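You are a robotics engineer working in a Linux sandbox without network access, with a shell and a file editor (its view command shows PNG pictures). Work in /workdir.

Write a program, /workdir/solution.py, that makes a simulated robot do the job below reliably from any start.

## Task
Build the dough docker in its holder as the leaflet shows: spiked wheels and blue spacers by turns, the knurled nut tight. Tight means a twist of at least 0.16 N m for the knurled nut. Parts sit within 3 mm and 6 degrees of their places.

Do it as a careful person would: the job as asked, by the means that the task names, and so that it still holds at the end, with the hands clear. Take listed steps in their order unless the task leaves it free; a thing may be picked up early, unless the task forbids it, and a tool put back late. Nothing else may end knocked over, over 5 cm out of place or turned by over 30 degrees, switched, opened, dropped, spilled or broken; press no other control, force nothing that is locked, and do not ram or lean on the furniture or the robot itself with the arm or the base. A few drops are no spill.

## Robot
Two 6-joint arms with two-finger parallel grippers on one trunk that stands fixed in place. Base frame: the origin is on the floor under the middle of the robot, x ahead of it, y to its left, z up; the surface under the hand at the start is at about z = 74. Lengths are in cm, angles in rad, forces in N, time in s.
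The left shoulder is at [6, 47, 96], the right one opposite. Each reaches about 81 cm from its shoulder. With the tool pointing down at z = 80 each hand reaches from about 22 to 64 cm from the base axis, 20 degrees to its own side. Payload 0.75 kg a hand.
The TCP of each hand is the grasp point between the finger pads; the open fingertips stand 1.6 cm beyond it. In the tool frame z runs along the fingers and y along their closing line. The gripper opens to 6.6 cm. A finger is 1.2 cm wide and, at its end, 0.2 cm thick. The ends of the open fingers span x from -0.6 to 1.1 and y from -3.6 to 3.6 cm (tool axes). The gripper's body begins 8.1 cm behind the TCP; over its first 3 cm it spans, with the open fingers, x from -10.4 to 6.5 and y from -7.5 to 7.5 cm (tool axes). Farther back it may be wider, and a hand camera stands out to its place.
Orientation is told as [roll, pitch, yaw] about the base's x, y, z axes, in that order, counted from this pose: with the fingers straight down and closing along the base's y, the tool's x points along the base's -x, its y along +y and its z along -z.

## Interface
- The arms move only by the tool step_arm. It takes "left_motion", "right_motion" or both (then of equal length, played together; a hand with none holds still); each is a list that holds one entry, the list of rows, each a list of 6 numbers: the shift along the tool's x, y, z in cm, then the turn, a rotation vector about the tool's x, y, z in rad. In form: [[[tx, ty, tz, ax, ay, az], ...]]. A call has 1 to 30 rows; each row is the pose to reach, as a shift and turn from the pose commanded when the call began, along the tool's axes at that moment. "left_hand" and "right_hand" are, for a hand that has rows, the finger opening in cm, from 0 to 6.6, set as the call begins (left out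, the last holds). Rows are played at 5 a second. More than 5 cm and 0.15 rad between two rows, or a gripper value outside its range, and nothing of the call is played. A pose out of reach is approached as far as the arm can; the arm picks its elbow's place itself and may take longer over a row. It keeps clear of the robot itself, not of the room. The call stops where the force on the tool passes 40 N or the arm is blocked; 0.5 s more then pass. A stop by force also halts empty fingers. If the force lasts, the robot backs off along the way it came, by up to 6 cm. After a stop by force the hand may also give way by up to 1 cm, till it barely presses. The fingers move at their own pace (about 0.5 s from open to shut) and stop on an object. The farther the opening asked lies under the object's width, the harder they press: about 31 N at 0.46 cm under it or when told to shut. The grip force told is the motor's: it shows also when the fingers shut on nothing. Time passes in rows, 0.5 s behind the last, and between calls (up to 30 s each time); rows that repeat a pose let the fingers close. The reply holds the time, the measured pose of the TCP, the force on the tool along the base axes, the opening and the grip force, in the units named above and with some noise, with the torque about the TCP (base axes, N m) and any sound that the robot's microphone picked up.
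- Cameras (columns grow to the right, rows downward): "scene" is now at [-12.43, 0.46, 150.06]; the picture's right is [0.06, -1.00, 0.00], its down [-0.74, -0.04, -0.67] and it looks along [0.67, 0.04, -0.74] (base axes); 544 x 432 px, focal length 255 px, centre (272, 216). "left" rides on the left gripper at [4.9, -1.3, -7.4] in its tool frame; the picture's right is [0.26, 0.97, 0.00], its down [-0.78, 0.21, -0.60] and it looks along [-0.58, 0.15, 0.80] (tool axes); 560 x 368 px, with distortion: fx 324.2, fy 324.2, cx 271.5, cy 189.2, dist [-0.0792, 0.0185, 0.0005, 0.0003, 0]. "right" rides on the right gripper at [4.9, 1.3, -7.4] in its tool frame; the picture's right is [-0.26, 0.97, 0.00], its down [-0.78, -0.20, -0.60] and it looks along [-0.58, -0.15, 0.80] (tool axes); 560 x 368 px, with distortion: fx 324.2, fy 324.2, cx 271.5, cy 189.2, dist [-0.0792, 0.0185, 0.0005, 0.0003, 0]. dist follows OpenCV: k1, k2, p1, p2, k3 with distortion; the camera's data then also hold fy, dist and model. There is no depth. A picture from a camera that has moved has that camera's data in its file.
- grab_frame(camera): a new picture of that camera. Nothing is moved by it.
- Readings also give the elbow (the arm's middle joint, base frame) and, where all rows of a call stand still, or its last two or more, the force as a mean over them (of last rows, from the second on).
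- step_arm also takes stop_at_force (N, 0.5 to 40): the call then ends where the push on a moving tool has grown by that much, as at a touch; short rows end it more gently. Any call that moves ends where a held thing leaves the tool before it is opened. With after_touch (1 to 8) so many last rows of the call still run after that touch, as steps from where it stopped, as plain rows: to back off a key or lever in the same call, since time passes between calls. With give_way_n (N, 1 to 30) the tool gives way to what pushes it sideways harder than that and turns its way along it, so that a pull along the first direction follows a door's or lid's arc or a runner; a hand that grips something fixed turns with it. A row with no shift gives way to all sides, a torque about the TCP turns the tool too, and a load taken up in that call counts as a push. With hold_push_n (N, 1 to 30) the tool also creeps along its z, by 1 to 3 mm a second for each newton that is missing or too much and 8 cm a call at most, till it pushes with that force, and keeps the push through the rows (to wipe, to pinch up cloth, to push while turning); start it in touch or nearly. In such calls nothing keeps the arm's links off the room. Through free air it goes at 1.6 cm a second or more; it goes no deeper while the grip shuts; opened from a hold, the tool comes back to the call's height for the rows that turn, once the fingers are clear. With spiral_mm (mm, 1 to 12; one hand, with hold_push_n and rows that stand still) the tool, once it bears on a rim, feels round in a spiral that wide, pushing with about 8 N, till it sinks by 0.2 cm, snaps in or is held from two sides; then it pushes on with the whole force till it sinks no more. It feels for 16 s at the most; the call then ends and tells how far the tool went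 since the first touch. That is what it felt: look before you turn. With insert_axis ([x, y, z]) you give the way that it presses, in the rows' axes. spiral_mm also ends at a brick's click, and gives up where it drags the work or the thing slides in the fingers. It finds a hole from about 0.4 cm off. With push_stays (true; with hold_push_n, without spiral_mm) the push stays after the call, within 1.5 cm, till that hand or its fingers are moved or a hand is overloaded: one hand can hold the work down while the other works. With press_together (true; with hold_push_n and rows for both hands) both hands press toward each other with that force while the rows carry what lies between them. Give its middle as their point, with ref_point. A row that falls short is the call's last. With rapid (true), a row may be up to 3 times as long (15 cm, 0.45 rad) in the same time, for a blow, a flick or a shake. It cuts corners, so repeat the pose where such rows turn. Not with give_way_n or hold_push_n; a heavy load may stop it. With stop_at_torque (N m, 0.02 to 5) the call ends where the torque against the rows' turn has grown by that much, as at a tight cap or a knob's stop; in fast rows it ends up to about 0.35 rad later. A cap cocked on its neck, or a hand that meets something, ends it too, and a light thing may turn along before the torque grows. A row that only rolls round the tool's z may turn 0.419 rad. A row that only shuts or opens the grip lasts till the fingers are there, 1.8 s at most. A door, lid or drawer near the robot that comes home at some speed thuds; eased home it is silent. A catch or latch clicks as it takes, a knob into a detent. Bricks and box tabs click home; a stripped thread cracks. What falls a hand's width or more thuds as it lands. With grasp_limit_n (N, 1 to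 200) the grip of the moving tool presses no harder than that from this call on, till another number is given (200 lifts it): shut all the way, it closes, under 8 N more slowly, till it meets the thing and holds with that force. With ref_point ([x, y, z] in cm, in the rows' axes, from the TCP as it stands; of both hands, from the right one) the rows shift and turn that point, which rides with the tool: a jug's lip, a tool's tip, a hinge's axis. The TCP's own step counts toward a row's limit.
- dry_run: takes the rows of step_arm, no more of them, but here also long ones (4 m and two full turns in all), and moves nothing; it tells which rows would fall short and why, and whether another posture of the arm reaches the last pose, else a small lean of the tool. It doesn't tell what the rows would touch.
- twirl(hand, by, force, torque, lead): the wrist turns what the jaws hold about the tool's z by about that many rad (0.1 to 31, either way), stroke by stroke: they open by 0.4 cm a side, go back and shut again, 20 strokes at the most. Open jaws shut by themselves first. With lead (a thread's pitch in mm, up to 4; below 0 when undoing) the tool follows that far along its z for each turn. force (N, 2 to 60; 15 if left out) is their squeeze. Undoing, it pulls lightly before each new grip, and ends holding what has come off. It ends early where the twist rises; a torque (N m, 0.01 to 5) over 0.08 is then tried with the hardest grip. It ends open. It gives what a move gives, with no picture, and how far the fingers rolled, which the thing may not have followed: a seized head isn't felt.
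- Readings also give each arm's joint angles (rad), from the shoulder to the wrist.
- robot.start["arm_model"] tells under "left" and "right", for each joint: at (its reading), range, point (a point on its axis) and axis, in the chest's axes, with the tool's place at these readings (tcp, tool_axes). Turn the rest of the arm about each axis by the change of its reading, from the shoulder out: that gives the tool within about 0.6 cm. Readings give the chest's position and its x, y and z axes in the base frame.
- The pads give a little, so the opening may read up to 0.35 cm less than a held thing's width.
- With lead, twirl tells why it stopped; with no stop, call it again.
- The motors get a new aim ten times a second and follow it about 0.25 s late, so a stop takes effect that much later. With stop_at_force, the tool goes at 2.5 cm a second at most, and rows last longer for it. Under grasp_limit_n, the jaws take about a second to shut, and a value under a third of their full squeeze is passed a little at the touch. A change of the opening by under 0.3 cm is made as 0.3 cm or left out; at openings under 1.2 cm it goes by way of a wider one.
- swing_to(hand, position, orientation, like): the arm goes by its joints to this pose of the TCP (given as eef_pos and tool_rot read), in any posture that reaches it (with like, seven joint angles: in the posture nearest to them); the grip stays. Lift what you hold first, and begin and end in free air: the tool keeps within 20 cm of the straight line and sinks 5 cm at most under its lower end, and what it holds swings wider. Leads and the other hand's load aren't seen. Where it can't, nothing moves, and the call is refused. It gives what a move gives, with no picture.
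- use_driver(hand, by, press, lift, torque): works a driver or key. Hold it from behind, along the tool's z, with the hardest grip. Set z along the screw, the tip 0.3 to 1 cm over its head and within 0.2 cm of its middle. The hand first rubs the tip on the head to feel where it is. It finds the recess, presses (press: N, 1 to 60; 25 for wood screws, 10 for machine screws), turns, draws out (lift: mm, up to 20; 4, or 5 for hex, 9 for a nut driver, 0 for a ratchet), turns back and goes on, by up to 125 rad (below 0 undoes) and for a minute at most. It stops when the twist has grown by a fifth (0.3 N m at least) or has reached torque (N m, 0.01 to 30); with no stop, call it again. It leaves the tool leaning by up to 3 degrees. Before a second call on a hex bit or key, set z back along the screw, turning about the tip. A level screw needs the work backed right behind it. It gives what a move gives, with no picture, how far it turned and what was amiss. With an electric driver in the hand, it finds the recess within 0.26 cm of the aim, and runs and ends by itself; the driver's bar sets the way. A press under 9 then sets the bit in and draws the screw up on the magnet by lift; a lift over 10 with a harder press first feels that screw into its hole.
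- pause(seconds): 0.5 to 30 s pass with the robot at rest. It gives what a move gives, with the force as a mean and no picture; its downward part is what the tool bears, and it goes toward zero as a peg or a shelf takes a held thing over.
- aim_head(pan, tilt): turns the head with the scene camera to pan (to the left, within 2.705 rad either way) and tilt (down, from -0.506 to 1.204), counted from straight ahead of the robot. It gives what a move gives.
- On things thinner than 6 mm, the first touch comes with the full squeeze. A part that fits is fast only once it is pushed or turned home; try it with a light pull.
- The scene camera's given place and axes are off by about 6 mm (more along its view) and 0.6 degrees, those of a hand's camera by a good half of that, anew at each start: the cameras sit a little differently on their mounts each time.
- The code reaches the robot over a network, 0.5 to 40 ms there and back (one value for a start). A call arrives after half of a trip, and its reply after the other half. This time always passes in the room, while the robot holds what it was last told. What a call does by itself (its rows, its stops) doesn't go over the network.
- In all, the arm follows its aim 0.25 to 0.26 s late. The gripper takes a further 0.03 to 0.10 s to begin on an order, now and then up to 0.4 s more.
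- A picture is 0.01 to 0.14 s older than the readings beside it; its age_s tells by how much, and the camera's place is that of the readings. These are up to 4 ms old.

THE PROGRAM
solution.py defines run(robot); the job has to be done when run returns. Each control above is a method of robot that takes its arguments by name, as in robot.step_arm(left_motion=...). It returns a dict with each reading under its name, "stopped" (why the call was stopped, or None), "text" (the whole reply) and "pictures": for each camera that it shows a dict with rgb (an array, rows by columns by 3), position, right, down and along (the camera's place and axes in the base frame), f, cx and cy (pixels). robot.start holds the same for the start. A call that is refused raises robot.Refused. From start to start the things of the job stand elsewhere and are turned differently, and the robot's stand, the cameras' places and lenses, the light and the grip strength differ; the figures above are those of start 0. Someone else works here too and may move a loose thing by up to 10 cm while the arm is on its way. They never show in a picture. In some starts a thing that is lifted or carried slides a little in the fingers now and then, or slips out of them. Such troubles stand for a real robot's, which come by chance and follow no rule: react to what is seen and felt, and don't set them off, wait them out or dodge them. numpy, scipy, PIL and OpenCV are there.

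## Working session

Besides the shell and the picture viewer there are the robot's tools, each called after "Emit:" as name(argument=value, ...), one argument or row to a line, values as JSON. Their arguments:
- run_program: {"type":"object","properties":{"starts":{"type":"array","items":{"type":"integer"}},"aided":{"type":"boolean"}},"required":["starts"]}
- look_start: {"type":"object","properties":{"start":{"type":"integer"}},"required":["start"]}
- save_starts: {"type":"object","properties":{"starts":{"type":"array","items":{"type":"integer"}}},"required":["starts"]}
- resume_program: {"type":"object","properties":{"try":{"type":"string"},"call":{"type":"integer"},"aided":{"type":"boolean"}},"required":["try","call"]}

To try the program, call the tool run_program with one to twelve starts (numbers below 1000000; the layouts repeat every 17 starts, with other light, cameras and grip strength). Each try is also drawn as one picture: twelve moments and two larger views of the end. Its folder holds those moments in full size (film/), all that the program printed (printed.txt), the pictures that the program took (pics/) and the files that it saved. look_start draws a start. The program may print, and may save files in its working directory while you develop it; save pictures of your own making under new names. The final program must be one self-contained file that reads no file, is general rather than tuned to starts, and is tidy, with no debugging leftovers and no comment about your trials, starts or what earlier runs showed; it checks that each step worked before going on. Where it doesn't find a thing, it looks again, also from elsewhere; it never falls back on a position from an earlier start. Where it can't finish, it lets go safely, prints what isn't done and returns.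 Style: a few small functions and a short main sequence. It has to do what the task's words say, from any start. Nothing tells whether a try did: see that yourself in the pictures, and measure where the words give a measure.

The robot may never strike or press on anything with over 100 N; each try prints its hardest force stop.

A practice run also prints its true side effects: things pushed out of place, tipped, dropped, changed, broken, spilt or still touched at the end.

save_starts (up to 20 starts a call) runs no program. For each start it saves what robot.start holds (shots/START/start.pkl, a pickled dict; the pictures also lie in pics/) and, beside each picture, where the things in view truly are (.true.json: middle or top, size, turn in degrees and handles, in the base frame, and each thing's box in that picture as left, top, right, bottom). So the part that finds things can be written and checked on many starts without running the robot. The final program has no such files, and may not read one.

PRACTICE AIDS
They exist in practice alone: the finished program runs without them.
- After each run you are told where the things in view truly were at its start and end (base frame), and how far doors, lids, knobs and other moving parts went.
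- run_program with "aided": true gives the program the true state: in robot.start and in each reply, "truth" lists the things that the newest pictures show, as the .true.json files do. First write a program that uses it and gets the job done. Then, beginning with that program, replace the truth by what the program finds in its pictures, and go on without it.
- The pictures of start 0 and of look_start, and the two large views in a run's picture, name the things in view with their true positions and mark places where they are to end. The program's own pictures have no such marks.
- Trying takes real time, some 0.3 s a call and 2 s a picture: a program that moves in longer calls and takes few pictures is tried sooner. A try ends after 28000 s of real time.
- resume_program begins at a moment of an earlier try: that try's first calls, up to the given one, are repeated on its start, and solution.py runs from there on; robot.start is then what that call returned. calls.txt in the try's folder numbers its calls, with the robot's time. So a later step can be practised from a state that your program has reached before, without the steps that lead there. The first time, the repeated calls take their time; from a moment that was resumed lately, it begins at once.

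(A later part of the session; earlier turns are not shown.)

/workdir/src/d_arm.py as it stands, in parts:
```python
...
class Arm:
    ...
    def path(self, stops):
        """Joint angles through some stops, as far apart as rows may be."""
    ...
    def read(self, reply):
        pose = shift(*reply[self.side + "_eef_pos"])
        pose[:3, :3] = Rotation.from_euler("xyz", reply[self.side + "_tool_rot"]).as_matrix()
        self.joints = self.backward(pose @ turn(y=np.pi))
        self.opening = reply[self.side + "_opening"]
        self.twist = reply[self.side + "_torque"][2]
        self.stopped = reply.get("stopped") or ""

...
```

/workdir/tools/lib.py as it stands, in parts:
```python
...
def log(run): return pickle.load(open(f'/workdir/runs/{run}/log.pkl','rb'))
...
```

```bash
cd /workdir; cat dev/harness.py; cat tools/build.py tools/p.sh tools/see2.py tools/lib.py; ls runs | tail -30
```

```text
# ================================================================ development harness
import pickle, io, base64, time, traceback, zlib, sys
np.set_printoptions(precision=2,suppress=True,linewidth=170)
LOG=[]; DEV=dict(n=0,truth=[],clock=0,bench=None)
class Proxy:
    def __init__(s,robot): s.robot=robot; s.start=robot.start; s.Refused=robot.Refused; DEV['truth']=robot.start.get('truth',[])
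    def __getattr__(s,name):
        f=getattr(s.robot,name)
        def call(**k):
            r=f(**k); DEV['n']+=1; DEV['clock']=r.get('clock',DEV['clock']); DEV['reply']=r; DEV['truth']=r.get('truth',DEV['truth'])
            for p in r.get('pictures',{}).values(): p['n']=DEV['n']; p['cam']=k.get('camera')
            LOG.append(('call',DEV['n'],name,k,{a:b for a,b in r.items() if a!='pictures'}))
            if r.get('stopped') or 'out of reach' in r['text'] or 'sound' in r['text'].lower(): say('  !!',name,r.get('stopped'),[l[:160] for l in r['text'].split('\n') if 'reach' in l or 'sound' in l.lower()])
            return r
        return call
import builtins
TRACE=open('trace.txt','w')
def say(*a):
    builtins.print(f"[{DEV['n']} {DEV['clock']:.0f}s]",*a,file=TRACE,flush=True)
def true(name,near=None):
    T=[t for t in DEV['truth'] if name in t['name']]
    if near is not None: T.sort(key=lambda t:norm(np.array(t['centre'][:2])-np.array(near)[:2]))
    return T
def brief(t): return t['name'].split()[-1],t['centre'],t['yaw'],t['tilt']
_fit=View.fit
def fit_logged(s,solids,guess,spread,*a,**k):
    f=_fit(s,solids,guess,spread,*a,**k)
    LOG.append(('fit',s.picture.get('n'),s.picture.get('cam'),s.pose.copy(),zlib.compress(s.hidden.tobytes()),[tuple(x) for x in solids],guess,f.pose,f.support,next(n for n in (sys._getframe(k).f_code.co_name for k in (1,2,3,4,5,6,7)) if n not in ('seek','<listcomp>','<genexpr>','best_of','fit_logged'))))
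    return f
View.fit=fit_logged
_look=Arm.look
def look_logged(s):
    v=_look(s); LOG.append(('look',v.picture['n'],s.side,s.joints.copy(),s.opening,v.pose.copy(),s.pose,{k:x for k,x in v.picture.items() if k!='rgb'},DEV['truth'])); return v
Arm.look=look_logged
def _shared(): return dict(HOLDER=HOLDER,WHEEL=WHEEL,SPACER=SPACER,NUT=NUT,F0=LYING_FRAMES[0],F1=LYING_FRAMES[1],FRAME=FRAME)
def freeze(o):
    if isinstance(o,Proxy): return ('@','robot')
    for k,v in _shared().items():
        if o is v: return ('@',k)
    if isinstance(o,tuple) and hasattr(o,'_fields'): return ('@nt',type(o).__name__,[freeze(x) for x in o])
    if isinstance(o,Arm): return ('@',o.side)
    if isinstance(o,Thing): return ('@nt','Thing',[freeze(o.kind),o.pose])
    if isinstance(o,list): return [freeze(x) for x in o]
    return o
def thaw(o,env):
    if isinstance(o,tuple) and len(o) and isinstance(o[0],str) and o[0]=='@': return env[o[1]]
    if isinstance(o,tuple) and len(o) and isinstance(o[0],str) and o[0]=='@nt': return globals()[o[1]](*[thaw(x,env) for x in o[2]])
    if isinstance(o,list): return [thaw(x,env) for x in o]
    return o
def mark(b,label,**extra):
    fz=lambda d:{k:freeze(v) for k,v in d.items() if k!='reply'}
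    open(f"cp_{DEV['n']}.bin",'wb').write(zlib.compress(pickle.dumps((DEV['n'],fz(b.__dict__),fz(b.left.__dict__),fz(b.right.__dict__),fz(extra)))))
    say('== mark',label)
def restore(robot,blob):
    n,B,L,R,extra=pickle.loads(zlib.decompress(blob)); DEV['n']=n
    b=Bench.__new__(Bench); env=dict(_shared(),robot=robot,left=Arm.__new__(Arm),right=Arm.__new__(Arm))
    for o,d in ((b,B),(env['left'],L),(env['right'],R)): o.__dict__.update({k:thaw(v,env) for k,v in d.items()})
    b.left.errors=b.state[:12]; b.right.errors=b.state[12:24]
    if robot is not None and 'left_eef_pos' in robot.start:
        for a in b.arms: a.read(robot.start)
    DEV.update({k:thaw(v,env) for k,v in extra.items()})
    return b
import functools
def trace(name,after=None,before=None,cls=None):
    f=getattr(cls,name) if cls else globals()[name]
    @functools.wraps(f)
    def g(*a,**k):
        if before: say(name,*before(*a,**k))
        r=f(*a,**k)
        if after:
            try: say(' ',name,*after(r,*a,**k))
            except Exception as e: say(' ',name,'trace error',repr(e))
        return r
    setattr(cls,name,g) if cls else globals().__setitem__(name,g)
def tr(name,near=None):
    T=true(name,near)
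    if near is not None and len(near)>2: T.sort(key=lambda t:norm(np.array(t['centre'])-near))
    return brief(T[0])[1:] if T else None
def force(arm): return DEV['reply'].get(arm.side+'_contact_force')
def hp(b): return b.holder.pose[:2,3],round(np.degrees(heading(b.holder.pose)),1),'true',tr('holder')
def sup(k=1):
    best={}
    for e in LOG[::-1]:
        if e[0]=='look': break
        if e[0]=='fit': best[len(e[5])]=max(best.get(len(e[5]),0),round(float(e[8]),2))
    return best
def lean(p): return round(float(np.arccos(-p[2,2])*np.sign(p[2,0])),2)
def traces():
    trace('calibrate',lambda r,b,a,n:(a.side,*hp(b)))
    trace('locate_holder',lambda r,b:hp(b))
    trace('learn_from_holder',lambda r,b,a,v:(r,sup()),cls=Bench)
    trace('search',lambda r,b:(r,dict(Counter(t.kind.name for t in b.things))))
    trace('measure',lambda r,b,a,t:(a.side,'lean',lean(a.pose),r.kind.name,r.pose[:3,3],'moved',round(norm(r.pose[:2,3]-t.pose[:2,3]),1),'true',tr(r.kind.name,r.pose[:2,3])))
    trace('shut_on',lambda r,a,w,**k:(w,a.opening,DEV['reply'][a.side+'_gripper_force']))
    trace('follow',lambda r,a,*x,**k:(r,a.pose[:3,3],force(a)),cls=Arm) if 0 else 0
    trace('land',lambda r,a,g:(round(r,2),(a.pose-g)[:3,3],force(a)),cls=Arm)
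    trace('put_down',lambda r,b,*a:(b.things[-1].pose[:2,3],))
    trace('plan_pull',lambda r,b,t:(r[0],[(x.kind.name,x.pose[:2,3]) for x in r[2]]))
    trace('pull',lambda r,b,w:hp(b),lambda b,w:(w,*hp(b)))
    trace('hand_over',lambda r,b,g:(lean(b.other(g).pose),apply(b.other(g).pose@b.other(g).held.pose,(9.1,0,-8)),tr('frame')))
    trace('find_tip',lambda r,v,g,h:(r[0],'off',r[0]-g,'score',round(float(r[1]),2)))
    trace('sight_frame',lambda r,b,w:(sup(),step_between(r[1]@shift(z=FOOT),w.pose@r[0]@shift(z=FOOT))*(1,1,1,57.3,57.3,57.3),'in hand',step_between(w.held.pose@PINCH,r[0]@PINCH)*(1,1,1,57.3,57.3,57.3),'seat',r[1][:3,3],tr('frame')))
    trace('is_seated',lambda r,b,a:(r,force(a)))
    trace('straighten',lambda r,b,a,n:(n,tr('nut'),tr('frame')))
    trace('bring_over',lambda r,b,a:(a.side,lean(a.pose),sup(),a.held.pose[:3,3],tr(a.held.kind.name,(a.pose@a.held.pose)[:3,3]),tr('frame')))
    trace('tops_stack',lambda r,b,v,k,h:(r,*(lambda c:(round(float(np.mean(c[...,2]>.4)),2),round(float(np.median(c[2,:,0])-np.median(v.colour[...,0])),2)))(sample(v.colour,v.project(apply(b.seat,[ring(q,h) for q in (.7,1,1.3)])))),tr(k.name,apply(b.seat,(0,0,h-.6)))))
    trace('sight_nut',lambda r,b,a,g,h:(sup(),r,tr('nut'),tr('frame')))
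    trace('twist_home',lambda r,a,run:(r,run,[e[4][a.side+'_torque'][2] for e in LOG[-26:] if e[0]=='call' and len(e[3].get(a.side+'_motion',[[]])[0])==2]))
    trace('roll',lambda r,a,x,*o,**k:(r,a.twist,a.pose[:3,3],force(a)),cls=Arm)
    def marked(name):
        f=globals()[name]
        def g(b,*a): r=f(b,*a); mark(b,name,step=1); return r
        globals()[name]=g
    marked('bring_holder'); marked('hand_over')
    _sink=Arm.sink
    def sink(a,g):
        r=_sink(a,g)
        if sys._getframe(1).f_code.co_name!='land': say('    sink',round(r,2),(a.pose-g)[:3,3],force(a),tr('frame') if a.held and a.held.kind is FRAME else '')
        return r
    Arm.sink=sink
    _pr=print
    def pr(*a,**k):
        if a and a[0]=='Setback:':
            e=a[1]; say('SETBACK',e,'@','>'.join(f.name for f in traceback.extract_tb(e.__traceback__) if f.name!='g')); DEV['setbacks']=DEV.get('setbacks',0)+1
            if DEV['setbacks']>=DEV.get('limit',5): raise KeyError('too many setbacks')
        else: _pr(*a,**k)
    globals()['print']=pr
def steps(b,first=None,last=99):
    for k,(name,step) in list(enumerate(STEPS))[DEV.get('step',0) if first is None else first:last+1]:
        attempt(b,step); mark(b,name,step=k+1)
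    clear_hands(b)
def run(robot):
    traces(); robot=Proxy(robot); t=time.time()
    try:
        b=restore(robot,base64.b64decode(CHECKPOINT)) if CHECKPOINT else Bench(robot)
        DEV['bench']=b; experiment(b)
    except Exception as e: traceback.print_exc(file=TRACE); builtins.print('ERROR',repr(e))
    say('end; real',round(time.time()-t),'cpu',round(time.process_time())); builtins.print('setbacks',DEV.get('setbacks',0))
    pickle.dump(LOG,open('log.pkl','wb'))
import sys,glob,base64
src=''.join(open(f).read() for f in sorted(glob.glob('/workdir/src/[a-y]_*.py')))
if len(sys.argv)>1:
    cp=base64.b64encode(open(sys.argv[2],'rb').read()).decode() if len(sys.argv)>2 else ''
    src+=open('/workdir/dev/harness.py').read()+f'\nCHECKPOINT={cp!r}\n'+open(f'/workdir/dev/{sys.argv[1]}.py').read()
compile(src,'solution.py','exec'); open('/workdir/solution.py','w').write(src); print('built',len(src.split('\n')),'lines')
#!/bin/bash
# p.sh run [width] : the trace without tracebacks
f=/workdir/runs/$1/trace.txt; [ -f $f ] || f=/workdir/runs/$1/printed.txt
grep "^\[" $f | cut -c1-${2:-200}
# see2.py run n1,n2,.. callers scale cols [x0 y0 x1 y1]
import sys
exec(open('/workdir/tools/lib.py').read())
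run=sys.argv[1]; ns=[int(x) for x in sys.argv[2].split(',')]; who=sys.argv[3].split(',') if sys.argv[3] else None; sc=float(sys.argv[4]); cols=int(sys.argv[5]); box=[int(int(x)*sc) for x in sys.argv[6:10]]
L=log(run); V=looks(run,ns); ims=[]
for n,v in V.items():
    im=cv2.resize(v.picture['rgb'][:,:,::-1],None,fx=sc,fy=sc,interpolation=cv2.INTER_CUBIC); best={}
    for e in L:
        if e[0]=='fit' and e[1]==n and (who is None or e[9] in who):
            key=(e[9],len(e[5]),tuple(np.round(e[7][:2,3]/6)) if e[9]=='note' else 0)
            if key not in best or e[8]>=best[key][8]: best[key]=e
    txt=[]
    for key,e in best.items():
        v.pose=e[3]; v.hidden=np.frombuffer(zlib.decompress(e[4]),np.uint8).reshape(v.hidden.shape)
        if key[0]!='note' or e[8]>.3: show(v,[Solid(*s) for s in e[5]],e[7],sc,im=im,crop=False)
        if key[0]!='note': txt.append(f'{key[0][:9]} {e[8]:.2f}')
    if box: im=im[box[1]:box[3],box[0]:box[2]]
    ims.append(label(im[::-1,::-1],f'{n} {v.side} '+' '.join(txt)))
cv2.imwrite('/workdir/v/a.png',tile(ims,cols))
import sys,json,glob,pickle,time; sys.path.insert(0,'/workdir/tools')
exec(''.join(open(f).read() for f in sorted(glob.glob('/workdir/src/[a-y]_*.py'))))
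from vis0 import tile
np.set_printoptions(precision=2,suppress=True,linewidth=170)
def load(f):
    pic=json.load(open(f+'.json')); pic['rgb']=cv2.imread(f+'.png')[:,:,::-1].copy(); return View(pic,camera_pose(pic))
def show(v,solids,pose,sc=3,span=2,pad=15,im=None,crop=True):
    if im is None: im=cv2.resize(v.picture['rgb'][:,:,::-1],None,fx=sc,fy=sc,interpolation=cv2.INTER_CUBIC)
    f=v.edges(solids,pose,span)
    if not f: return im
    P,px,n,g=f; u=v.project(P)
    for a,b,k in zip(u,px,g):
        cv2.circle(im,tuple(map(int,np.round(((a+.5)*sc-.5)*16))),12,(0,0,255) if k and norm(a-b)<1.2 else (0,255,255),-1,cv2.LINE_AA,4)
    if not crop: return im
    lo=np.maximum(u.min(0)-pad,0).astype(int)*sc; hi=(u.max(0)+pad).astype(int)*sc
    return im[lo[1]:hi[1],lo[0]:hi[0]]
class Fake:
    def __init__(s,start): s.start=start
def start(s): return pickle.load(open(f'/workdir/shots/{s}/start.pkl','rb'))
def things(s):
    th={}
    for f in glob.glob(f'/workdir/shots/{s}/pics/*.true.json'):
        for t in json.load(open(f))['things']: th[(t['name'],tuple(t['centre']))]=t
    return list(th.values())
import zlib,os
def log(run): return pickle.load(open(f'/workdir/runs/{run}/log.pkl','rb'))
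def looks(run,only=None):
    out={}; L=[e for e in log(run) if e[0]=='look']
    for side in ('left','right'):
        E=[e for e in L if e[2]==side]; F=sorted(glob.glob(f'/workdir/runs/{run}/pics/*_{side}.png'),key=lambda f:int(f.split('/')[-1].split('_')[0]))
        for e,f in zip(E,F[len(F)-len(E):]):
            _,n,side,joints,opening,pose,tcp,pic,truth=e
            if only is not None and n not in only: continue
            v=View(dict(pic,rgb=cv2.imread(f)[:,:,::-1].copy()),pose); v.hide(finger_solids(opening),tcp)
            v.side,v.joints,v.tcp,v.truth,v.opening,v.n,v.file=side,joints,tcp,truth,opening,n,f; out[n]=v
    return dict(sorted(out.items()))
def label(im,s): 
    im=np.ascontiguousarray(im); cv2.putText(im,str(s),(3,13),0,.45,(0,0,0),3); cv2.putText(im,str(s),(3,13),0,.45,(255,255,255),1); return im
def bundle(views,model,m,msig,poses,spread,spans=(10,6,4,3,2,2),extra=None):
    m0=np.array(m,float); m=m0.copy(); N=len(m); X=np.zeros((len(views),6))
    for span in spans:
        obs=[]
        S=model(m); dS=[model(m+1e-3*e) for e in np.eye(N)]
        C=np.vstack([s.corners for s in S]); dC=np.array([np.vstack([s.corners for s in d])-C for d in dS])/1e-3
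        for v,p,x in zip(views,poses,X):
            T=p@moved(x); rows=[]
            for k,s in enumerate(S):
                if s.edge is None: continue
                only=[t if j==k else t._replace(edge=None) for j,t in enumerate(S)]
                f=v.edges(only,T,span)
                if not f: continue
                P,px,n,g=f; P=apply(inverse(T),P[g])
                if not len(P): continue
                # point on segment between two corners
                c=s.corners; off=sum(len(t.corners) for t in S[:k]); loc=apply(inverse(v.pose)@T,c); h=cv2.convexHull((loc[:,:2]/loc[:,2:]*324).astype(np.float32),returnPoints=False)[:,0]; h2=np.roll(h,-1)
                d=c[h2]-c[h]; t=np.clip(((P[:,None]-c[h])*d).sum(2)/((d*d).sum(1)+1e-12),0,1); e=norm(c[h]+t[...,None]*d-P[:,None],axis=2).argmin(1); t=t[np.arange(len(P)),e][:,None]
                rows.append((P,dC[:,off+h[e]]*(1-t)+dC[:,off+h2[e]]*t,px[g],n[g]))
            obs.append((np.vstack([r[0] for r in rows]),np.concatenate([r[1] for r in rows],1),np.vstack([r[2] for r in rows]),np.vstack([r[3] for r in rows])))
        mm=m.copy()
        def res(z):
            r=[]
            for v,p,x,(P,dP,px,n) in zip(views,poses,z[N:].reshape(-1,6),obs):
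                r.append(((v.project(apply(p@moved(x),P+np.tensordot(z[:N]-mm,dP,1)))-px)*n).sum(1))
            return np.concatenate(r)
        z=np.r_[m,X.ravel()]; pr=1/np.r_[msig,np.tile(spread,len(views))]**2; z0=np.r_[m0,X.ravel()*0]
        for it in range(4):
            r=res(z); J=np.array([res(z+1e-5*e)-r for e in np.eye(len(z))])/1e-5; W=J/(1+(r/(span/3))**2)**2
            Cv=inverse(W@J.T+np.diag(pr)); z=z-Cv@(W@r+pr*(z-z0))
        m=z[:N]; X=z[N:].reshape(-1,6); print(span,round(float(np.median(abs(res(z)))),2),m)
    print('sd',np.sqrt(np.diag(Cv))[:N]*.5)
    return m,[p@moved(x) for p,x in zip(poses,X)]
def checkpoint(run,n):
    if 'restore' not in globals():
        h=open('/workdir/dev/harness.py').read(); exec(h.replace('View.fit=fit_logged','').replace('Arm.look=look_logged','').replace('def run(robot)','def run_(robot)').replace('precision=2','precision=3'),globals())
    return restore(None,open(f'/workdir/runs/{run}/cp_{n}.bin','rb').read())
026_start7
027_start7
028_start7
030_start10
030_start6
031_start10
032_start1
032_start10
032_start11
032_start2
033_start2
034_start2
035_start1
035_start11
035_start2
035_start7
036_start2
037_start4
038_start0
038_start10
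038_start12
038_start13
038_start14
038_start15
038_start3
038_start4
038_start5
038_start6
038_start8
038_start9
```

```bash
cd /workdir; for s in 0 3 6; do echo "=== $s"; tools/p.sh 038_start$s 230 | awk '/mark put on wheel 5/{f=1} f' ; done | cut -c1-230 | head -190
```

```text
=== 0
[278 424s] == mark put on wheel 5
[280 426s]   measure left lean 0.44 nut [39.46 -8.51 74.13] moved 0.0 true ([39.5, -8.5, 74.7], 46.0, 0)
[283 430s]   land -0.06 [-0.01 -0.23 -0.06] [-3.7, 4.9, 2.4]
[284 431s]   shut_on 2.7 2.59 30.5
[289 437s]   find_tip [48.44 17.93 90.91] off [ 0.04 -0.05 -0.29] score 0.63
[292 441s]   bring_over left 0.45 {2: 0.86} [-0.21 -0.01  1.88] ([48.3, 17.9, 92.4], 104.0, 1) ([50.4, 9.3, 83.2], -76.0, 0)
[294 455s] SETBACK the nut did not go onto the tip @ attempt>seat_nut
[296 460s]   locate_holder [52.46 10.99] -76.1 true ([50.0, 10.8, 79.4], -76.0, 0)
[298 466s]   learn_from_holder True {13: 0.71}
[298 466s]   calibrate right [50.03 10.37] -74.9 true ([50.0, 10.8, 79.4], -76.0, 0)
[298 466s]   search True {}
[303 478s]   find_tip [47.26 17.53 90.97] off [-0.82 -0.09 -0.23] score 0.77
[306 481s]   bring_over left 0.45 {2: 0.96} [-0.18 -0.01  1.81] ([47.4, 17.5, 92.6], 1.0, 1) ([50.2, 9.3, 83.2], -74.0, 4)
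[308 496s] SETBACK the nut did not go onto the tip @ attempt>seat_nut
[310 500s]   locate_holder [52.45 10.98] -76.0 true ([50.0, 10.8, 79.4], -76.0, 0)
[312 507s]   learn_from_holder False {13: 0.47}
[314 512s]   learn_from_holder False {13: 0.7}
[316 515s]   locate_holder [52.51 10.98] -76.0 true ([50.0, 10.8, 79.4], -76.0, 0)
[318 521s]   learn_from_holder True {13: 0.94}
[318 521s]   calibrate right [50.17 10.68] -76.8 true ([50.0, 10.8, 79.4], -76.0, 0)
[321 531s]   land -0.0 [ 0.17  0.18 -0.  ] [-2.8, 0.6, 0.2]
[323 534s]   put_down [36.18 43.18]
[323 534s]   search True {'nut': 1}
[325 536s]   measure left lean -0.01 nut [36.73 43.14 74.03] moved 0.6 true ([36.5, 43.2, 74.7], -106.0, 0)
[328 539s]   land 0.09 [0.15 0.02 0.09] [-0.7, 0.3, 0.2]
[329 541s]   shut_on 2.7 2.59 30.8
[334 547s]   find_tip [47.08 17.45 91.03] off [-1.38 -0.53 -0.17] score 0.73
[337 551s]   bring_over left -0.01 {2: 0.79} [ 0.4  -0.01  1.97] ([47.0, 17.7, 92.4], -140.0, 0) ([50.2, 9.3, 83.2], -73.0, 5)
[340 571s] == mark put on the nut
[342 576s]   sight_nut {2: 1.0} [47.64 17.63 90.52] ([47.5, 17.9, 91.3], -150.0, 3) ([50.3, 9.3, 83.2], -74.0, 3)
[344 578s]   roll True -0.01 [47.98 17.88 92.37] [5.2, -2.4, -0.3]
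[345 578s]   sight_nut {2: 0.86} [47.56 17.69 90.39] ([47.5, 17.9, 91.3], -150.0, 3) ([50.3, 9.3, 83.2], -74.0, 3)
[348 582s]   shut_on 2.7 2.63 23.5
[349 586s]   roll True 0.04 [47.74 17.66 92.39] [0.9, 1.0, 3.8]
[351 591s]   roll True -0.02 [47.45 17.48 92.11] [-1.1, 1.0, 0.7]
[352 591s]   sight_nut {2: 0.87} [47.71 17.69 90.34] ([47.7, 17.9, 91.2], -122.0, 2) ([50.3, 9.3, 83.2], -75.0, 2)
[356 595s]   shut_on 2.7 2.59 23.2
[357 599s]   roll True 0.07 [47.99 17.78 92.7 ] [2.5, -1.3, -1.0]
[359 604s]   roll True -0.01 [48.01 17.71 92.9 ] [1.2, -2.0, -0.9]
[360 604s]   sight_nut {2: 0.95} [48.29 17.86 90.26] ([48.2, 18.1, 91.0], -93.0, 0) ([50.3, 9.4, 83.2], -76.0, 0)
[363 608s]   shut_on 2.7 2.55 24.6
[364 612s]   roll True 0.1 [48.82 17.96 92.26] [-0.7, -0.1, -0.5]
[366 617s]   roll True -0.06 [48.87 18.02 92.26] [2.0, -2.7, 0.7]
[367 617s]   sight_nut {2: 0.97} [48.34 17.9  90.14] ([48.2, 18.1, 90.9], -62.0, 0) ([50.3, 9.4, 83.2], -76.0, 0)
[370 620s]   shut_on 2.7 2.55 23.7
[371 624s]   roll True 0.03 [48.13 17.86 92.31] [3.6, -2.9, 0.4]
[373 629s]   roll True 0.03 [48.18 17.75 92.54] [3.1, -0.4, 0.2]
[374 629s]   sight_nut {2: 0.96} [48.31 17.84 90.03] ([48.2, 18.0, 90.8], -32.0, 0) ([50.3, 9.3, 83.2], -76.0, 0)
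[376 632s]   shut_on 2.7 2.55 24.6
[377 635s]   roll True 0.08 [48.56 17.9  92.18] [-2.4, 1.6, 0.6]
[379 640s]   roll True -0.02 [48.71 17.82 92.26] [1.7, -0.2, 0.1]
[380 640s]   sight_nut {2: 0.93} [48.37 17.89 89.9 ] ([48.3, 18.1, 90.7], -2.0, 0) ([50.3, 9.4, 83.2], -77.0, 0)
[384 645s]   shut_on 2.7 2.55 23.7
[385 648s]   roll True 0.02 [48.38 17.86 92.03] [2.2, -2.8, -1.7]
[387 653s]   roll True -0.03 [48.26 17.86 92.09] [-1.3, 1.4, 0.1]
[388 653s]   sight_nut {2: 0.94} [48.28 17.85 89.74] ([48.2, 18.0, 90.6], 28.0, 0) ([50.3, 9.3, 83.2], -76.0, 0)
[391 657s]   shut_on 2.7 2.55 23.6
[392 660s]   !! step_arm stopped in row 10 (left hand): the torque grew by the amount asked; the commanded pose is now the measured one []
[392 660s]   roll False -0.25 [48.51 18.57 91.74] [-1.5, 2.2, 2.1]
[394 662s]   roll True -0.03 [48.5  18.25 91.72] [-2.9, 1.9, 0.4]
[395 662s]   sight_nut {2: 0.73} [49.3  18.09 89.52] ([49.1, 18.2, 90.5], -136.0, 4) ([50.5, 9.4, 83.2], -78.0, 4)
[399 668s]   shut_on 2.7 2.59 24.0
[423 690s]   twist_home False 0.05500000000000001 [0.24, 0.24, 0.26, 0.21, 0.19, 0.19, 0.13, 0.16, 0.1, 0.07, 0.05, 0.03, 0.11, 0.13, 0.17, 0.2, 0.16, 0.26, 0.24, 0.2, 0.22, 0.08, 0.01, 0.02]
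[425 694s]   roll True -0.04 [49.25 18.2  91.29] [1.9, -1.0, 0.6]
[426 694s]   sight_nut {2: 0.74} [49.81 18.08 89.82] ([49.6, 18.3, 90.5], -137.0, 6) ([50.6, 9.4, 83.2], -79.0, 6)
[429 698s]   shut_on 2.7 2.59 24.4
[430 700s]   !! step_arm stopped in row 4 (left hand): the held thing left the tool; the commanded pose is now the measured one []
[430 700s]   roll False 0.0 [49.23 16.7  91.91] [-1.7, -1.3, -0.9]
[432 703s]   roll True 0.05 [49.25 16.72 91.92] [-1.0, 0.5, -0.6]
[433 703s]   sight_nut {2: 0.61} [50.04 18.25 89.31] ([49.7, 18.3, 90.5], -137.0, 6) ([50.6, 9.4, 83.2], -79.0, 6)
[436 707s]   shut_on 2.7 2.55 23.2
[456 726s]   twist_home True 0.05500000000000001 [-0.07, 0.26, 0.24, 0.24, 0.22, 0.22, 0.23, 0.18, 0.11, 0.15, 0.17, 0.1, 0.11, 0.11, 0.06, 0.08, 0.16, 0.16, 0.26, 0.23, 0.32]
[458 729s]   roll True 0.0 [50.   18.14 91.51] [1.7, -1.5, 0.4]
[459 729s]   sight_nut {2: 0.72} [49.89 18.08 89.78] ([49.7, 18.3, 90.5], -137.0, 6) ([50.6, 9.4, 83.2], -79.0, 6)
[461 732s]   shut_on 2.7 2.63 23.7
[464 737s]   roll True 0.01 [47.85 17.79 91.72] [3.4, -1.8, 0.0]
[465 737s]   sight_nut {2: 0.91} [48.25 17.84 89.73] ([48.2, 18.0, 90.5], -134.0, 0) ([50.3, 9.4, 83.2], -76.0, 0)
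[465 737s]   straighten [48.3  17.86 89.31] ([48.2, 18.0, 90.5], -134.0, 0) ([50.3, 9.4, 83.2], -76.0, 0)
[467 740s] == mark tighten the nut
[468 745s] end; real 2094 cpu 56
=== 3
[317 526s] == mark put on wheel 5
[320 536s]   measure right lean 0.66 nut [ 38.   -15.83  74.05] moved 0.2 true ([37.7, -15.9, 74.7], -160.0, 0)
[323 540s]   land -0.01 [-0.09  0.02 -0.01] [0.3, 0.4, 1.3]
[324 541s]   shut_on 2.7 2.59 20.8
[329 547s]   find_tip [45.65  7.35 91.22] off [ 0.07 -0.18  0.02] score 0.59
[332 550s]   bring_over right 0.66 {2: 0.94} [-0.16  0.03  1.8 ] ([45.2, 7.4, 92.5], -85.0, 0) ([48.8, -0.8, 83.2], -66.0, 0)
[335 572s] == mark put on the nut
[338 582s]   sight_nut {2: 0.93} [45.54  7.49 90.61] ([45.2, 7.4, 91.3], -83.0, 0) ([48.8, -0.8, 83.2], -66.0, 0)
[340 584s]   roll True -0.01 [45.99  7.71 92.62] [-1.2, 0.9, 0.3]
[341 584s]   sight_nut {2: 0.89} [45.57  7.52 90.5 ] ([45.2, 7.4, 91.3], -83.0, 0) ([48.8, -0.8, 83.2], -66.0, 0)
[343 586s]   shut_on 2.7 2.55 20.7
[344 590s]   roll True 0.07 [45.86  7.48 92.37] [0.1, 1.4, 7.7]
[346 596s]   roll True -0.01 [45.45  7.46 91.61] [-2.1, 2.9, -0.1]
[347 596s]   sight_nut {2: 0.89} [45.52  7.55 90.41] ([45.2, 7.5, 91.1], -47.0, 0) ([48.7, -0.7, 83.2], -67.0, 0)
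[351 601s]   shut_on 2.7 2.55 20.5
[352 604s]   roll True 0.07 [45.72  7.44 92.84] [3.6, -3.4, -1.2]
[354 609s]   roll True -0.02 [45.72  7.52 92.74] [3.7, -4.6, 0.3]
[355 609s]   sight_nut {2: 0.87} [45.55  7.57 90.28] ([45.2, 7.5, 91.0], -14.0, 0) ([48.7, -0.8, 83.2], -67.0, 0)
[358 613s]   shut_on 2.7 2.55 20.9
[359 616s]   roll True 0.05 [45.62  7.6  92.22] [-0.6, 0.5, 2.7]
[361 622s]   roll True 0.0 [45.54  7.65 92.  ] [-0.9, 0.8, 0.7]
[362 622s]   sight_nut {2: 0.85} [45.62  7.54 90.2 ] ([45.3, 7.5, 90.9], 17.0, 0) ([48.8, -0.8, 83.2], -67.0, 0)
[364 624s]   shut_on 2.7 2.55 21.4
[365 628s]   roll True 0.05 [45.75  7.53 92.44] [1.1, -0.9, -0.2]
[367 633s]   roll True -0.03 [45.71  7.62 92.46] [-1.2, 1.5, -0.5]
[368 633s]   sight_nut {2: 0.87} [45.57  7.56 90.07] ([45.2, 7.5, 90.8], 48.0, 0) ([48.7, -0.8, 83.2], -67.0, 0)
[372 637s]   shut_on 2.7 2.59 21.2
[373 641s]   roll True 0.06 [45.74  7.64 92.35] [-2.4, 1.2, 0.3]
[375 646s]   roll True 0.0 [45.97  7.51 92.36] [2.4, -2.4, 0.7]
[376 646s]   sight_nut {2: 0.87} [45.79  7.59 89.98] ([45.4, 7.5, 90.7], 80.0, 1) ([48.8, -0.8, 83.2], -67.0, 1)
[378 648s]   shut_on 2.7 2.59 20.8
[379 652s]   roll True 0.04 [45.92  7.64 91.89] [-1.5, 1.0, 0.3]
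[381 657s]   roll True -0.04 [45.93  7.63 91.81] [-1.0, 2.3, -1.3]
[382 657s]   sight_nut {2: 0.87} [45.84  7.67 89.85] ([45.5, 7.6, 90.6], 109.0, 1) ([48.8, -0.7, 83.2], -67.0, 1)
[383 659s]   shut_on 2.7 2.59 21.3
[384 661s]   !! step_arm stopped in row 11 (left hand): the torque grew by the amount asked; the commanded pose is now the measured one []
[384 661s]   roll False -0.29 [46.38  8.58 91.74] [-4.3, 7.1, 4.0]
[386 664s]   roll True -0.02 [46.16  7.98 91.76] [0.3, 1.2, -0.9]
[387 664s]   sight_nut {2: 0.89} [45.59  7.49 89.71] ([45.2, 7.4, 90.5], -80.0, 0) ([48.8, -0.8, 83.2], -67.0, 0)
[391 669s]   shut_on 2.7 2.62 20.7
[406 683s]   twist_home True 0.055 [-0.02, 0.05, 0.16, 0.09, 0.18, 0.14, 0.12, 0.09, 0.09, 0.08, 0.11, 0.17, 0.24, 0.22, 0.29, 0.28, 0.28]
[408 687s]   roll True -0.04 [45.63  7.31 91.55] [0.9, 0.0, -0.2]
[409 687s]   sight_nut {2: 0.85} [45.82  7.68 89.7 ] ([45.5, 7.6, 90.5], -80.0, 1) ([48.8, -0.7, 83.2], -67.0, 1)
[412 691s]   shut_on 2.7 2.55 21.3
[415 694s]   roll True -0.04 [45.47  7.45 91.93] [2.3, -2.6, -0.7]
[416 694s]   sight_nut {2: 0.9} [45.48  7.57 89.73] ([45.2, 7.5, 90.5], -80.0, 0) ([48.7, -0.7, 83.2], -67.0, 0)
[416 694s]   straighten [45.57  7.56 89.71] ([45.2, 7.5, 90.5], -80.0, 0) ([48.7, -0.7, 83.2], -67.0, 0)
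[418 697s] == mark tighten the nut
[419 702s] end; real 1593 cpu 63
=== 6
[353 606s] == mark put on wheel 5
[356 615s]   measure right lean 0.46 nut [ 39.1  -20.96  74.22] moved 1.8 true ([39.3, -21.2, 74.7], 120.0, 0)
[360 620s]   land -0.04 [ 0.22  0.25 -0.04] [0.6, -0.1, 0.4]
[361 621s]   shut_on 2.7 2.52 33.0
[366 627s]   find_tip [41.3   6.26 91.28] off [-0.1  -0.16  0.08] score 0.8
[369 630s]   bring_over right 0.44 {2: 0.9} [-0.03  0.02  1.88] ([41.4, 6.1, 92.5], -164.0, 1) ([46.4, -1.5, 83.2], -57.0, 0)
[372 652s] == mark put on the nut
[375 662s]   sight_nut {2: 1.0} [41.34  6.44 90.55] ([41.5, 6.0, 91.3], -165.0, 0) ([46.5, -1.4, 83.2], -57.0, 0)
[377 664s]   roll True -0.05 [41.33  6.41 92.21] [1.4, -0.9, -1.0]
[378 664s]   sight_nut {2: 0.91} [41.29  6.51 90.42] ([41.5, 6.0, 91.3], -165.0, 0) ([46.5, -1.4, 83.2], -57.0, 0)
[382 669s]   shut_on 2.7 2.56 22.4
[383 672s]   roll True 0.06 [41.37  6.46 92.36] [-1.6, 2.0, 8.3]
[385 677s]   roll True 0.0 [41.52  6.33 91.78] [2.3, -2.1, 1.1]
[386 677s]   sight_nut {2: 0.91} [41.39  6.45 90.31] ([41.6, 6.0, 91.1], -135.0, 0) ([46.5, -1.5, 83.2], -57.0, 0)
[389 681s]   shut_on 2.7 2.55 22.2
[390 685s]   roll True 0.07 [41.54  6.39 92.42] [-2.8, 2.7, 0.0]
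[392 690s]   roll True -0.02 [41.63  6.33 92.41] [-0.1, 0.8, 0.7]
[393 690s]   sight_nut {2: 0.95} [41.39  6.42 90.23] ([41.6, 6.0, 91.0], -104.0, 0) ([46.5, -1.5, 83.2], -57.0, 0)
[396 694s]   shut_on 2.7 2.56 22.8
[397 697s]   roll True 0.03 [41.3   6.54 92.21] [1.7, -3.3, -0.1]
[399 702s]   roll True -0.02 [41.31  6.48 92.54] [1.1, -1.6, -0.8]
[400 702s]   sight_nut {2: 0.9} [41.33  6.51 90.15] ([41.6, 6.1, 90.9], -71.0, 0) ([46.4, -1.4, 83.2], -57.0, 0)
[402 705s]   shut_on 2.7 2.59 22.7
[403 709s]   roll True 0.02 [41.23  6.59 92.2 ] [-1.4, 1.8, 0.5]
[405 714s]   roll True 0.0 [41.13  6.64 92.14] [-1.7, 1.4, -1.2]
[406 714s]   sight_nut {2: 0.88} [41.32  6.57 89.99] ([41.6, 6.1, 90.8], -39.0, 0) ([46.4, -1.4, 83.2], -57.0, 0)
[408 717s]   shut_on 2.7 2.59 22.7
[409 720s]   roll True 0.05 [41.26  6.47 92.06] [-1.2, 1.7, -0.1]
[411 725s]   roll True -0.03 [41.36  6.39 92.1 ] [2.0, -2.3, 1.2]
[412 725s]   sight_nut {2: 0.89} [41.32  6.45 89.87] ([41.5, 6.0, 90.7], -5.0, 0) ([46.4, -1.5, 83.2], -57.0, 0)
[413 727s]   shut_on 2.7 2.59 22.9
[414 731s]   roll True 0.06 [41.4   6.57 92.01] [1.5, -0.4, 0.6]
[416 736s]   roll True -0.04 [41.3   6.53 92.  ] [0.2, -0.2, -0.5]
[417 736s]   sight_nut {2: 0.93} [41.37  6.53 89.77] ([41.6, 6.1, 90.6], 29.0, 0) ([46.4, -1.5, 83.2], -57.0, 0)
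[418 738s]   shut_on 2.7 2.59 22.9
[419 741s]   !! step_arm stopped in row 12 (left hand): the torque grew by the amount asked; the commanded pose is now the measured one []
[419 741s]   roll False -0.14 [41.29  7.04 92.  ] [-5.8, 8.4, 7.3]
[421 744s]   roll True -0.03 [41.52  6.66 91.99] [1.8, -1.1, 0.1]
[422 744s]   sight_nut {2: 0.88} [41.37  6.39 89.75] ([41.6, 6.0, 90.5], -161.0, 0) ([46.5, -1.5, 83.2], -57.0, 0)
[426 749s]   shut_on 2.7 2.56 22.6
[433 755s]   twist_home True 0.055 [-0.02, 0.06, -0.01, 0.08, 0.12, 0.16, 0.2, 0.25, 0.27, 0.3]
[435 759s]   roll True -0.04 [41.52  6.48 92.06] [0.2, 0.7, 0.0]
[436 759s]   sight_nut {2: 0.9} [41.39  6.43 89.66] ([41.6, 6.0, 90.5], -161.0, 0) ([46.5, -1.5, 83.2], -57.0, 0)
[436 759s]   straighten [41.33  6.51 89.75] ([41.6, 6.0, 90.5], -161.0, 0) ([46.5, -1.5, 83.2], -57.0, 0)
[438 762s] == mark tighten the nut
[439 767s] end; real 1684 cpu 76
```

```bash
cd /workdir; cat > tools/spir.py <<'E'
exec(open('/workdir/tools/lib.py').read())
for r in sorted(glob.glob('/workdir/runs/038_*')):
    r=os.path.basename(r); L=[e for e in log(r) if e[0]=='call']
    for i,e in enumerate(L):
        if 'spiral_mm' in e[3]:
            side='left' if 'left_motion' in e[3] else 'right'
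            p=L[i-1][4]; q=e[4]
            nut=lambda t:[(x['centre'],x['tilt']) for x in t if 'nut' in x['name']]
            fr=lambda t:[(x['tilt']) for x in t if 'frame' in x['name']]
            print(r,e[1],side,'dt',round(q['clock']-p['clock'],1),np.array(q[side+'_eef_pos'])-p[side+'_eef_pos'],q[side+'_contact_force'],p[side+'_contact_force'],nut(p['truth']),fr(p['truth']),nut(q['truth']),fr(q['truth']))
            print('     ',[l for l in q['text'].split('\n') if not l.startswith(('left','right','clock','chest','head','truth'))][:3])
E
python3 tools/spir.py | cut -c1-420
```

```text
038_start0 293 left dt 12.7 [-0.78 -0.47 -0.55] [2.0, -3.3, 8.6] [1.4, 0.1, 1.3] [([48.3, 17.9, 92.4], 1)] [0] [([47.5, 17.4, 91.9], 1)] [3]
      ['the left tool went since the first touch: [-0.98, -0.48, -0.03]']
038_start0 307 left dt 14.1 [-0.68 -0.59 -0.93] [3.0, -3.6, 7.3] [0.4, 0.0, 1.1] [([47.4, 17.5, 92.6], 1)] [4] [([46.7, 17.0, 91.8], 13)] [6]
      ['the left tool went since the first touch: [-0.78, -0.49, -0.26]']
038_start0 338 left dt 18.0 [ 0.55  0.13 -1.62] [-3.3, 1.6, 9.0] [2.3, -0.5, 0.8] [([47.0, 17.7, 92.4], 0)] [5] [([47.5, 17.9, 91.3], 3)] [3]
      ['the left tool went since the first touch: [0.47, 0.08, -0.48]']
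038_start10 355 right dt 11.8 [ 0.   -0.43 -0.79] [3.3, 2.9, 8.6] [-0.1, 0.5, -0.1] [([32.2, -4.4, 92.6], 0)] [0] [([32.2, -4.8, 91.9], 0)] [3]
      ['the right tool went since the first touch: [0.02, -0.56, -0.01]']
038_start10 391 right dt 15.6 [-0.02  1.31 -1.25] [0.2, 0.0, 2.8] [-2.2, -5.0, -0.9] [([32.1, -4.6, 92.5], 0)] [0] [([32.0, -3.3, 91.5], 37)] [2]
      ['the right tool went since the first touch: [-0.2, 0.98, -0.66]', 'stopped in row 3 (right hand): it sank and bears again, or is held from two sides; the commanded pose is now the measured one']
038_start12 324 right dt 17.6 [ 0.37  0.35 -0.47] [-1.9, -1.6, 7.4] [1.7, 1.3, 1.2] [([40.4, 6.3, 92.3], 2)] [0] [([40.7, 6.7, 91.9], 4)] [2]
      ['the right tool went since the first touch: [0.16, 0.12, -0.07]']
038_start12 338 right dt 18.1 [ 0.2   0.03 -0.21] [1.6, 4.3, 10.9] [3.5, 7.5, -0.5] [([40.4, 6.4, 92.0], 5)] [0] [([40.6, 6.5, 91.9], 2)] [1]
      ['the right tool went since the first touch: [-0.07, -0.02, -0.02]']
038_start12 364 right dt 17.7 [ 0.3  -0.04 -1.24] [2.1, 2.4, 8.8] [0.1, 1.1, 0.8] [([40.5, 6.4, 92.3], 1)] [0] [([40.8, 6.3, 91.3], 1)] [1]
      ['the right tool went since the first touch: [0.07, 0.02, -0.14]']
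038_start14 377 right dt 17.9 [ 0.25  0.18 -0.88] [-1.7, -7.4, 8.5] [5.6, 6.2, 0.3] [([37.4, 4.5, 91.7], 1)] [0] [([37.6, 4.6, 91.3], 1)] [1]
      ['the right tool went since the first touch: [0.2, 0.17, -0.4]']
038_start3 333 right dt 18.1 [ 0.53  0.22 -1.53] [-0.6, 0.9, 8.7] [0.6, 0.7, 0.6] [([45.2, 7.4, 92.5], 0)] [0] [([45.7, 7.6, 91.3], 2)] [2]
      ['the right tool went since the first touch: [0.28, 0.13, -0.3]', 'stops so far: 1, the hardest at 40 N']
038_start4 354 left dt 8.3 [-0.66 -0.42 -0.45] [2.0, -3.5, 8.0] [0.2, -1.3, 0.8] [([45.6, 11.1, 92.3], 1)] [0] [([44.9, 10.6, 91.9], 1)] [3]
      ['the left tool went since the first touch: [-0.92, -0.43, -0.01]']
038_start4 368 left dt 8.3 [-0.88 -0.64 -0.57] [2.3, -2.6, 7.9] [0.2, 0.0, 0.7] [([45.8, 10.5, 92.5], 1)] [1] [([44.9, 9.8, 91.9], 1)] [4]
      ['the left tool went since the first touch: [-0.94, -0.53, -0.01]']
038_start4 393 left dt 17.5 [ 0.24  0.55 -0.93] [-2.0, 1.4, 5.6] [0.6, 0.0, 0.3] [([44.9, 10.2, 92.5], 1)] [5] [([45.2, 10.7, 91.8], 16)] [3]
      ['the left tool went since the first touch: [0.24, 0.52, -0.32]']
038_start4 407 left dt 6.5 [ 0.28 -0.17 -1.2 ] [0.9, -0.4, 2.1] [0.3, -0.1, 0.7] [([46.4, 10.9, 92.3], 17)] [0] [([46.7, 10.7, 91.3], 50)] [0]
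      ['the left tool went since the first touch: [0.34, -0.09, -0.7]', 'stopped in row 3 (left hand): it sank and bears again, or is held from two sides; the commanded pose is now the measured one']
038_start5 319 left dt 7.9 [ 0.4   0.05 -1.23] [-1.7, 1.6, 1.2] [4.7, -5.9, 1.0] [([45.0, 9.9, 91.8], 1)] [5] [([45.4, 10.0, 91.2], 7)] [7]
      ['the left tool went since the first touch: [0.43, 0.02, -0.65]', 'stopped in row 3 (left hand): it sank and bears again, or is held from two sides; the commanded pose is now the measured one']
038_start6 370 right dt 18.2 [ 0.36  0.15 -1.44] [0.5, 0.1, 9.0] [-0.4, -0.9, 1.0] [([41.4, 6.1, 92.5], 1)] [0] [([41.8, 6.2, 91.3], 1)] [1]
      ['the right tool went since the first touch: [0.02, 0.01, -0.15]']
038_start8 385 right dt 18.5 [-0.11 -0.17 -2.18] [-1.5, -4.8, 6.4] [-0.9, 0.7, 0.7] [([40.6, 8.6, 93.2], 0)] [0] [([40.5, 8.4, 91.3], 0)] [0]
      ['the right tool went since the first touch: [-0.37, -0.15, -0.18]']
```

```bash
cd /workdir; grep -n "twirl\|stop_at_torque" -r dev src_v* 2>/dev/null | cut -c1-220 | head -20; grep -l twirl runs/*/calls.txt | head; ls; ls runs | head -40 | tr '\n' ' '
```

```text
dev/e9.py:7:        ok=arm.roll(2.85,stop_at_torque=.2,**({'hold_push_n':4} if k==0 else {})); rep(f'{k} roll',arm)
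src_v1/m_nut.py:65:        if arm.roll(STROKE, stop_at_torque=0.15, **({"hold_push_n": 4} if stroke == 0 else {})):
src_v2/m_nut.py:65:        if arm.roll(STROKE, stop_at_torque=0.15, **({"hold_push_n": 4} if stroke == 0 else {})):
src_v3/m_nut.py:65:        if arm.roll(STROKE, stop_at_torque=0.15, **({"hold_push_n": 4} if stroke == 0 else {})):
runs/025_start7/calls.txt
dev
pics
runs
shots
solution.py
src
src_old
src_v1
src_v2
src_v3
start0
tools
v
002_start1 003_start1 004_start1 005_start1 006_start1 007_start1 008_start1 009_start2 010_start13 010_start2 011_start13 011_start2 012_start2 012_start5 012_start9 013_start2 013_start5 013_start7 013_start8 014_start7 015_start7 016_start7 017_start7 018_start7 019_start7 020_start7 021_start7 022_start7 023_start7 024_start7 025_start7 026_start7 027_start7 028_start7 030_start10 030_start6 031_start10 032_start1 032_start10 032_start11 
```

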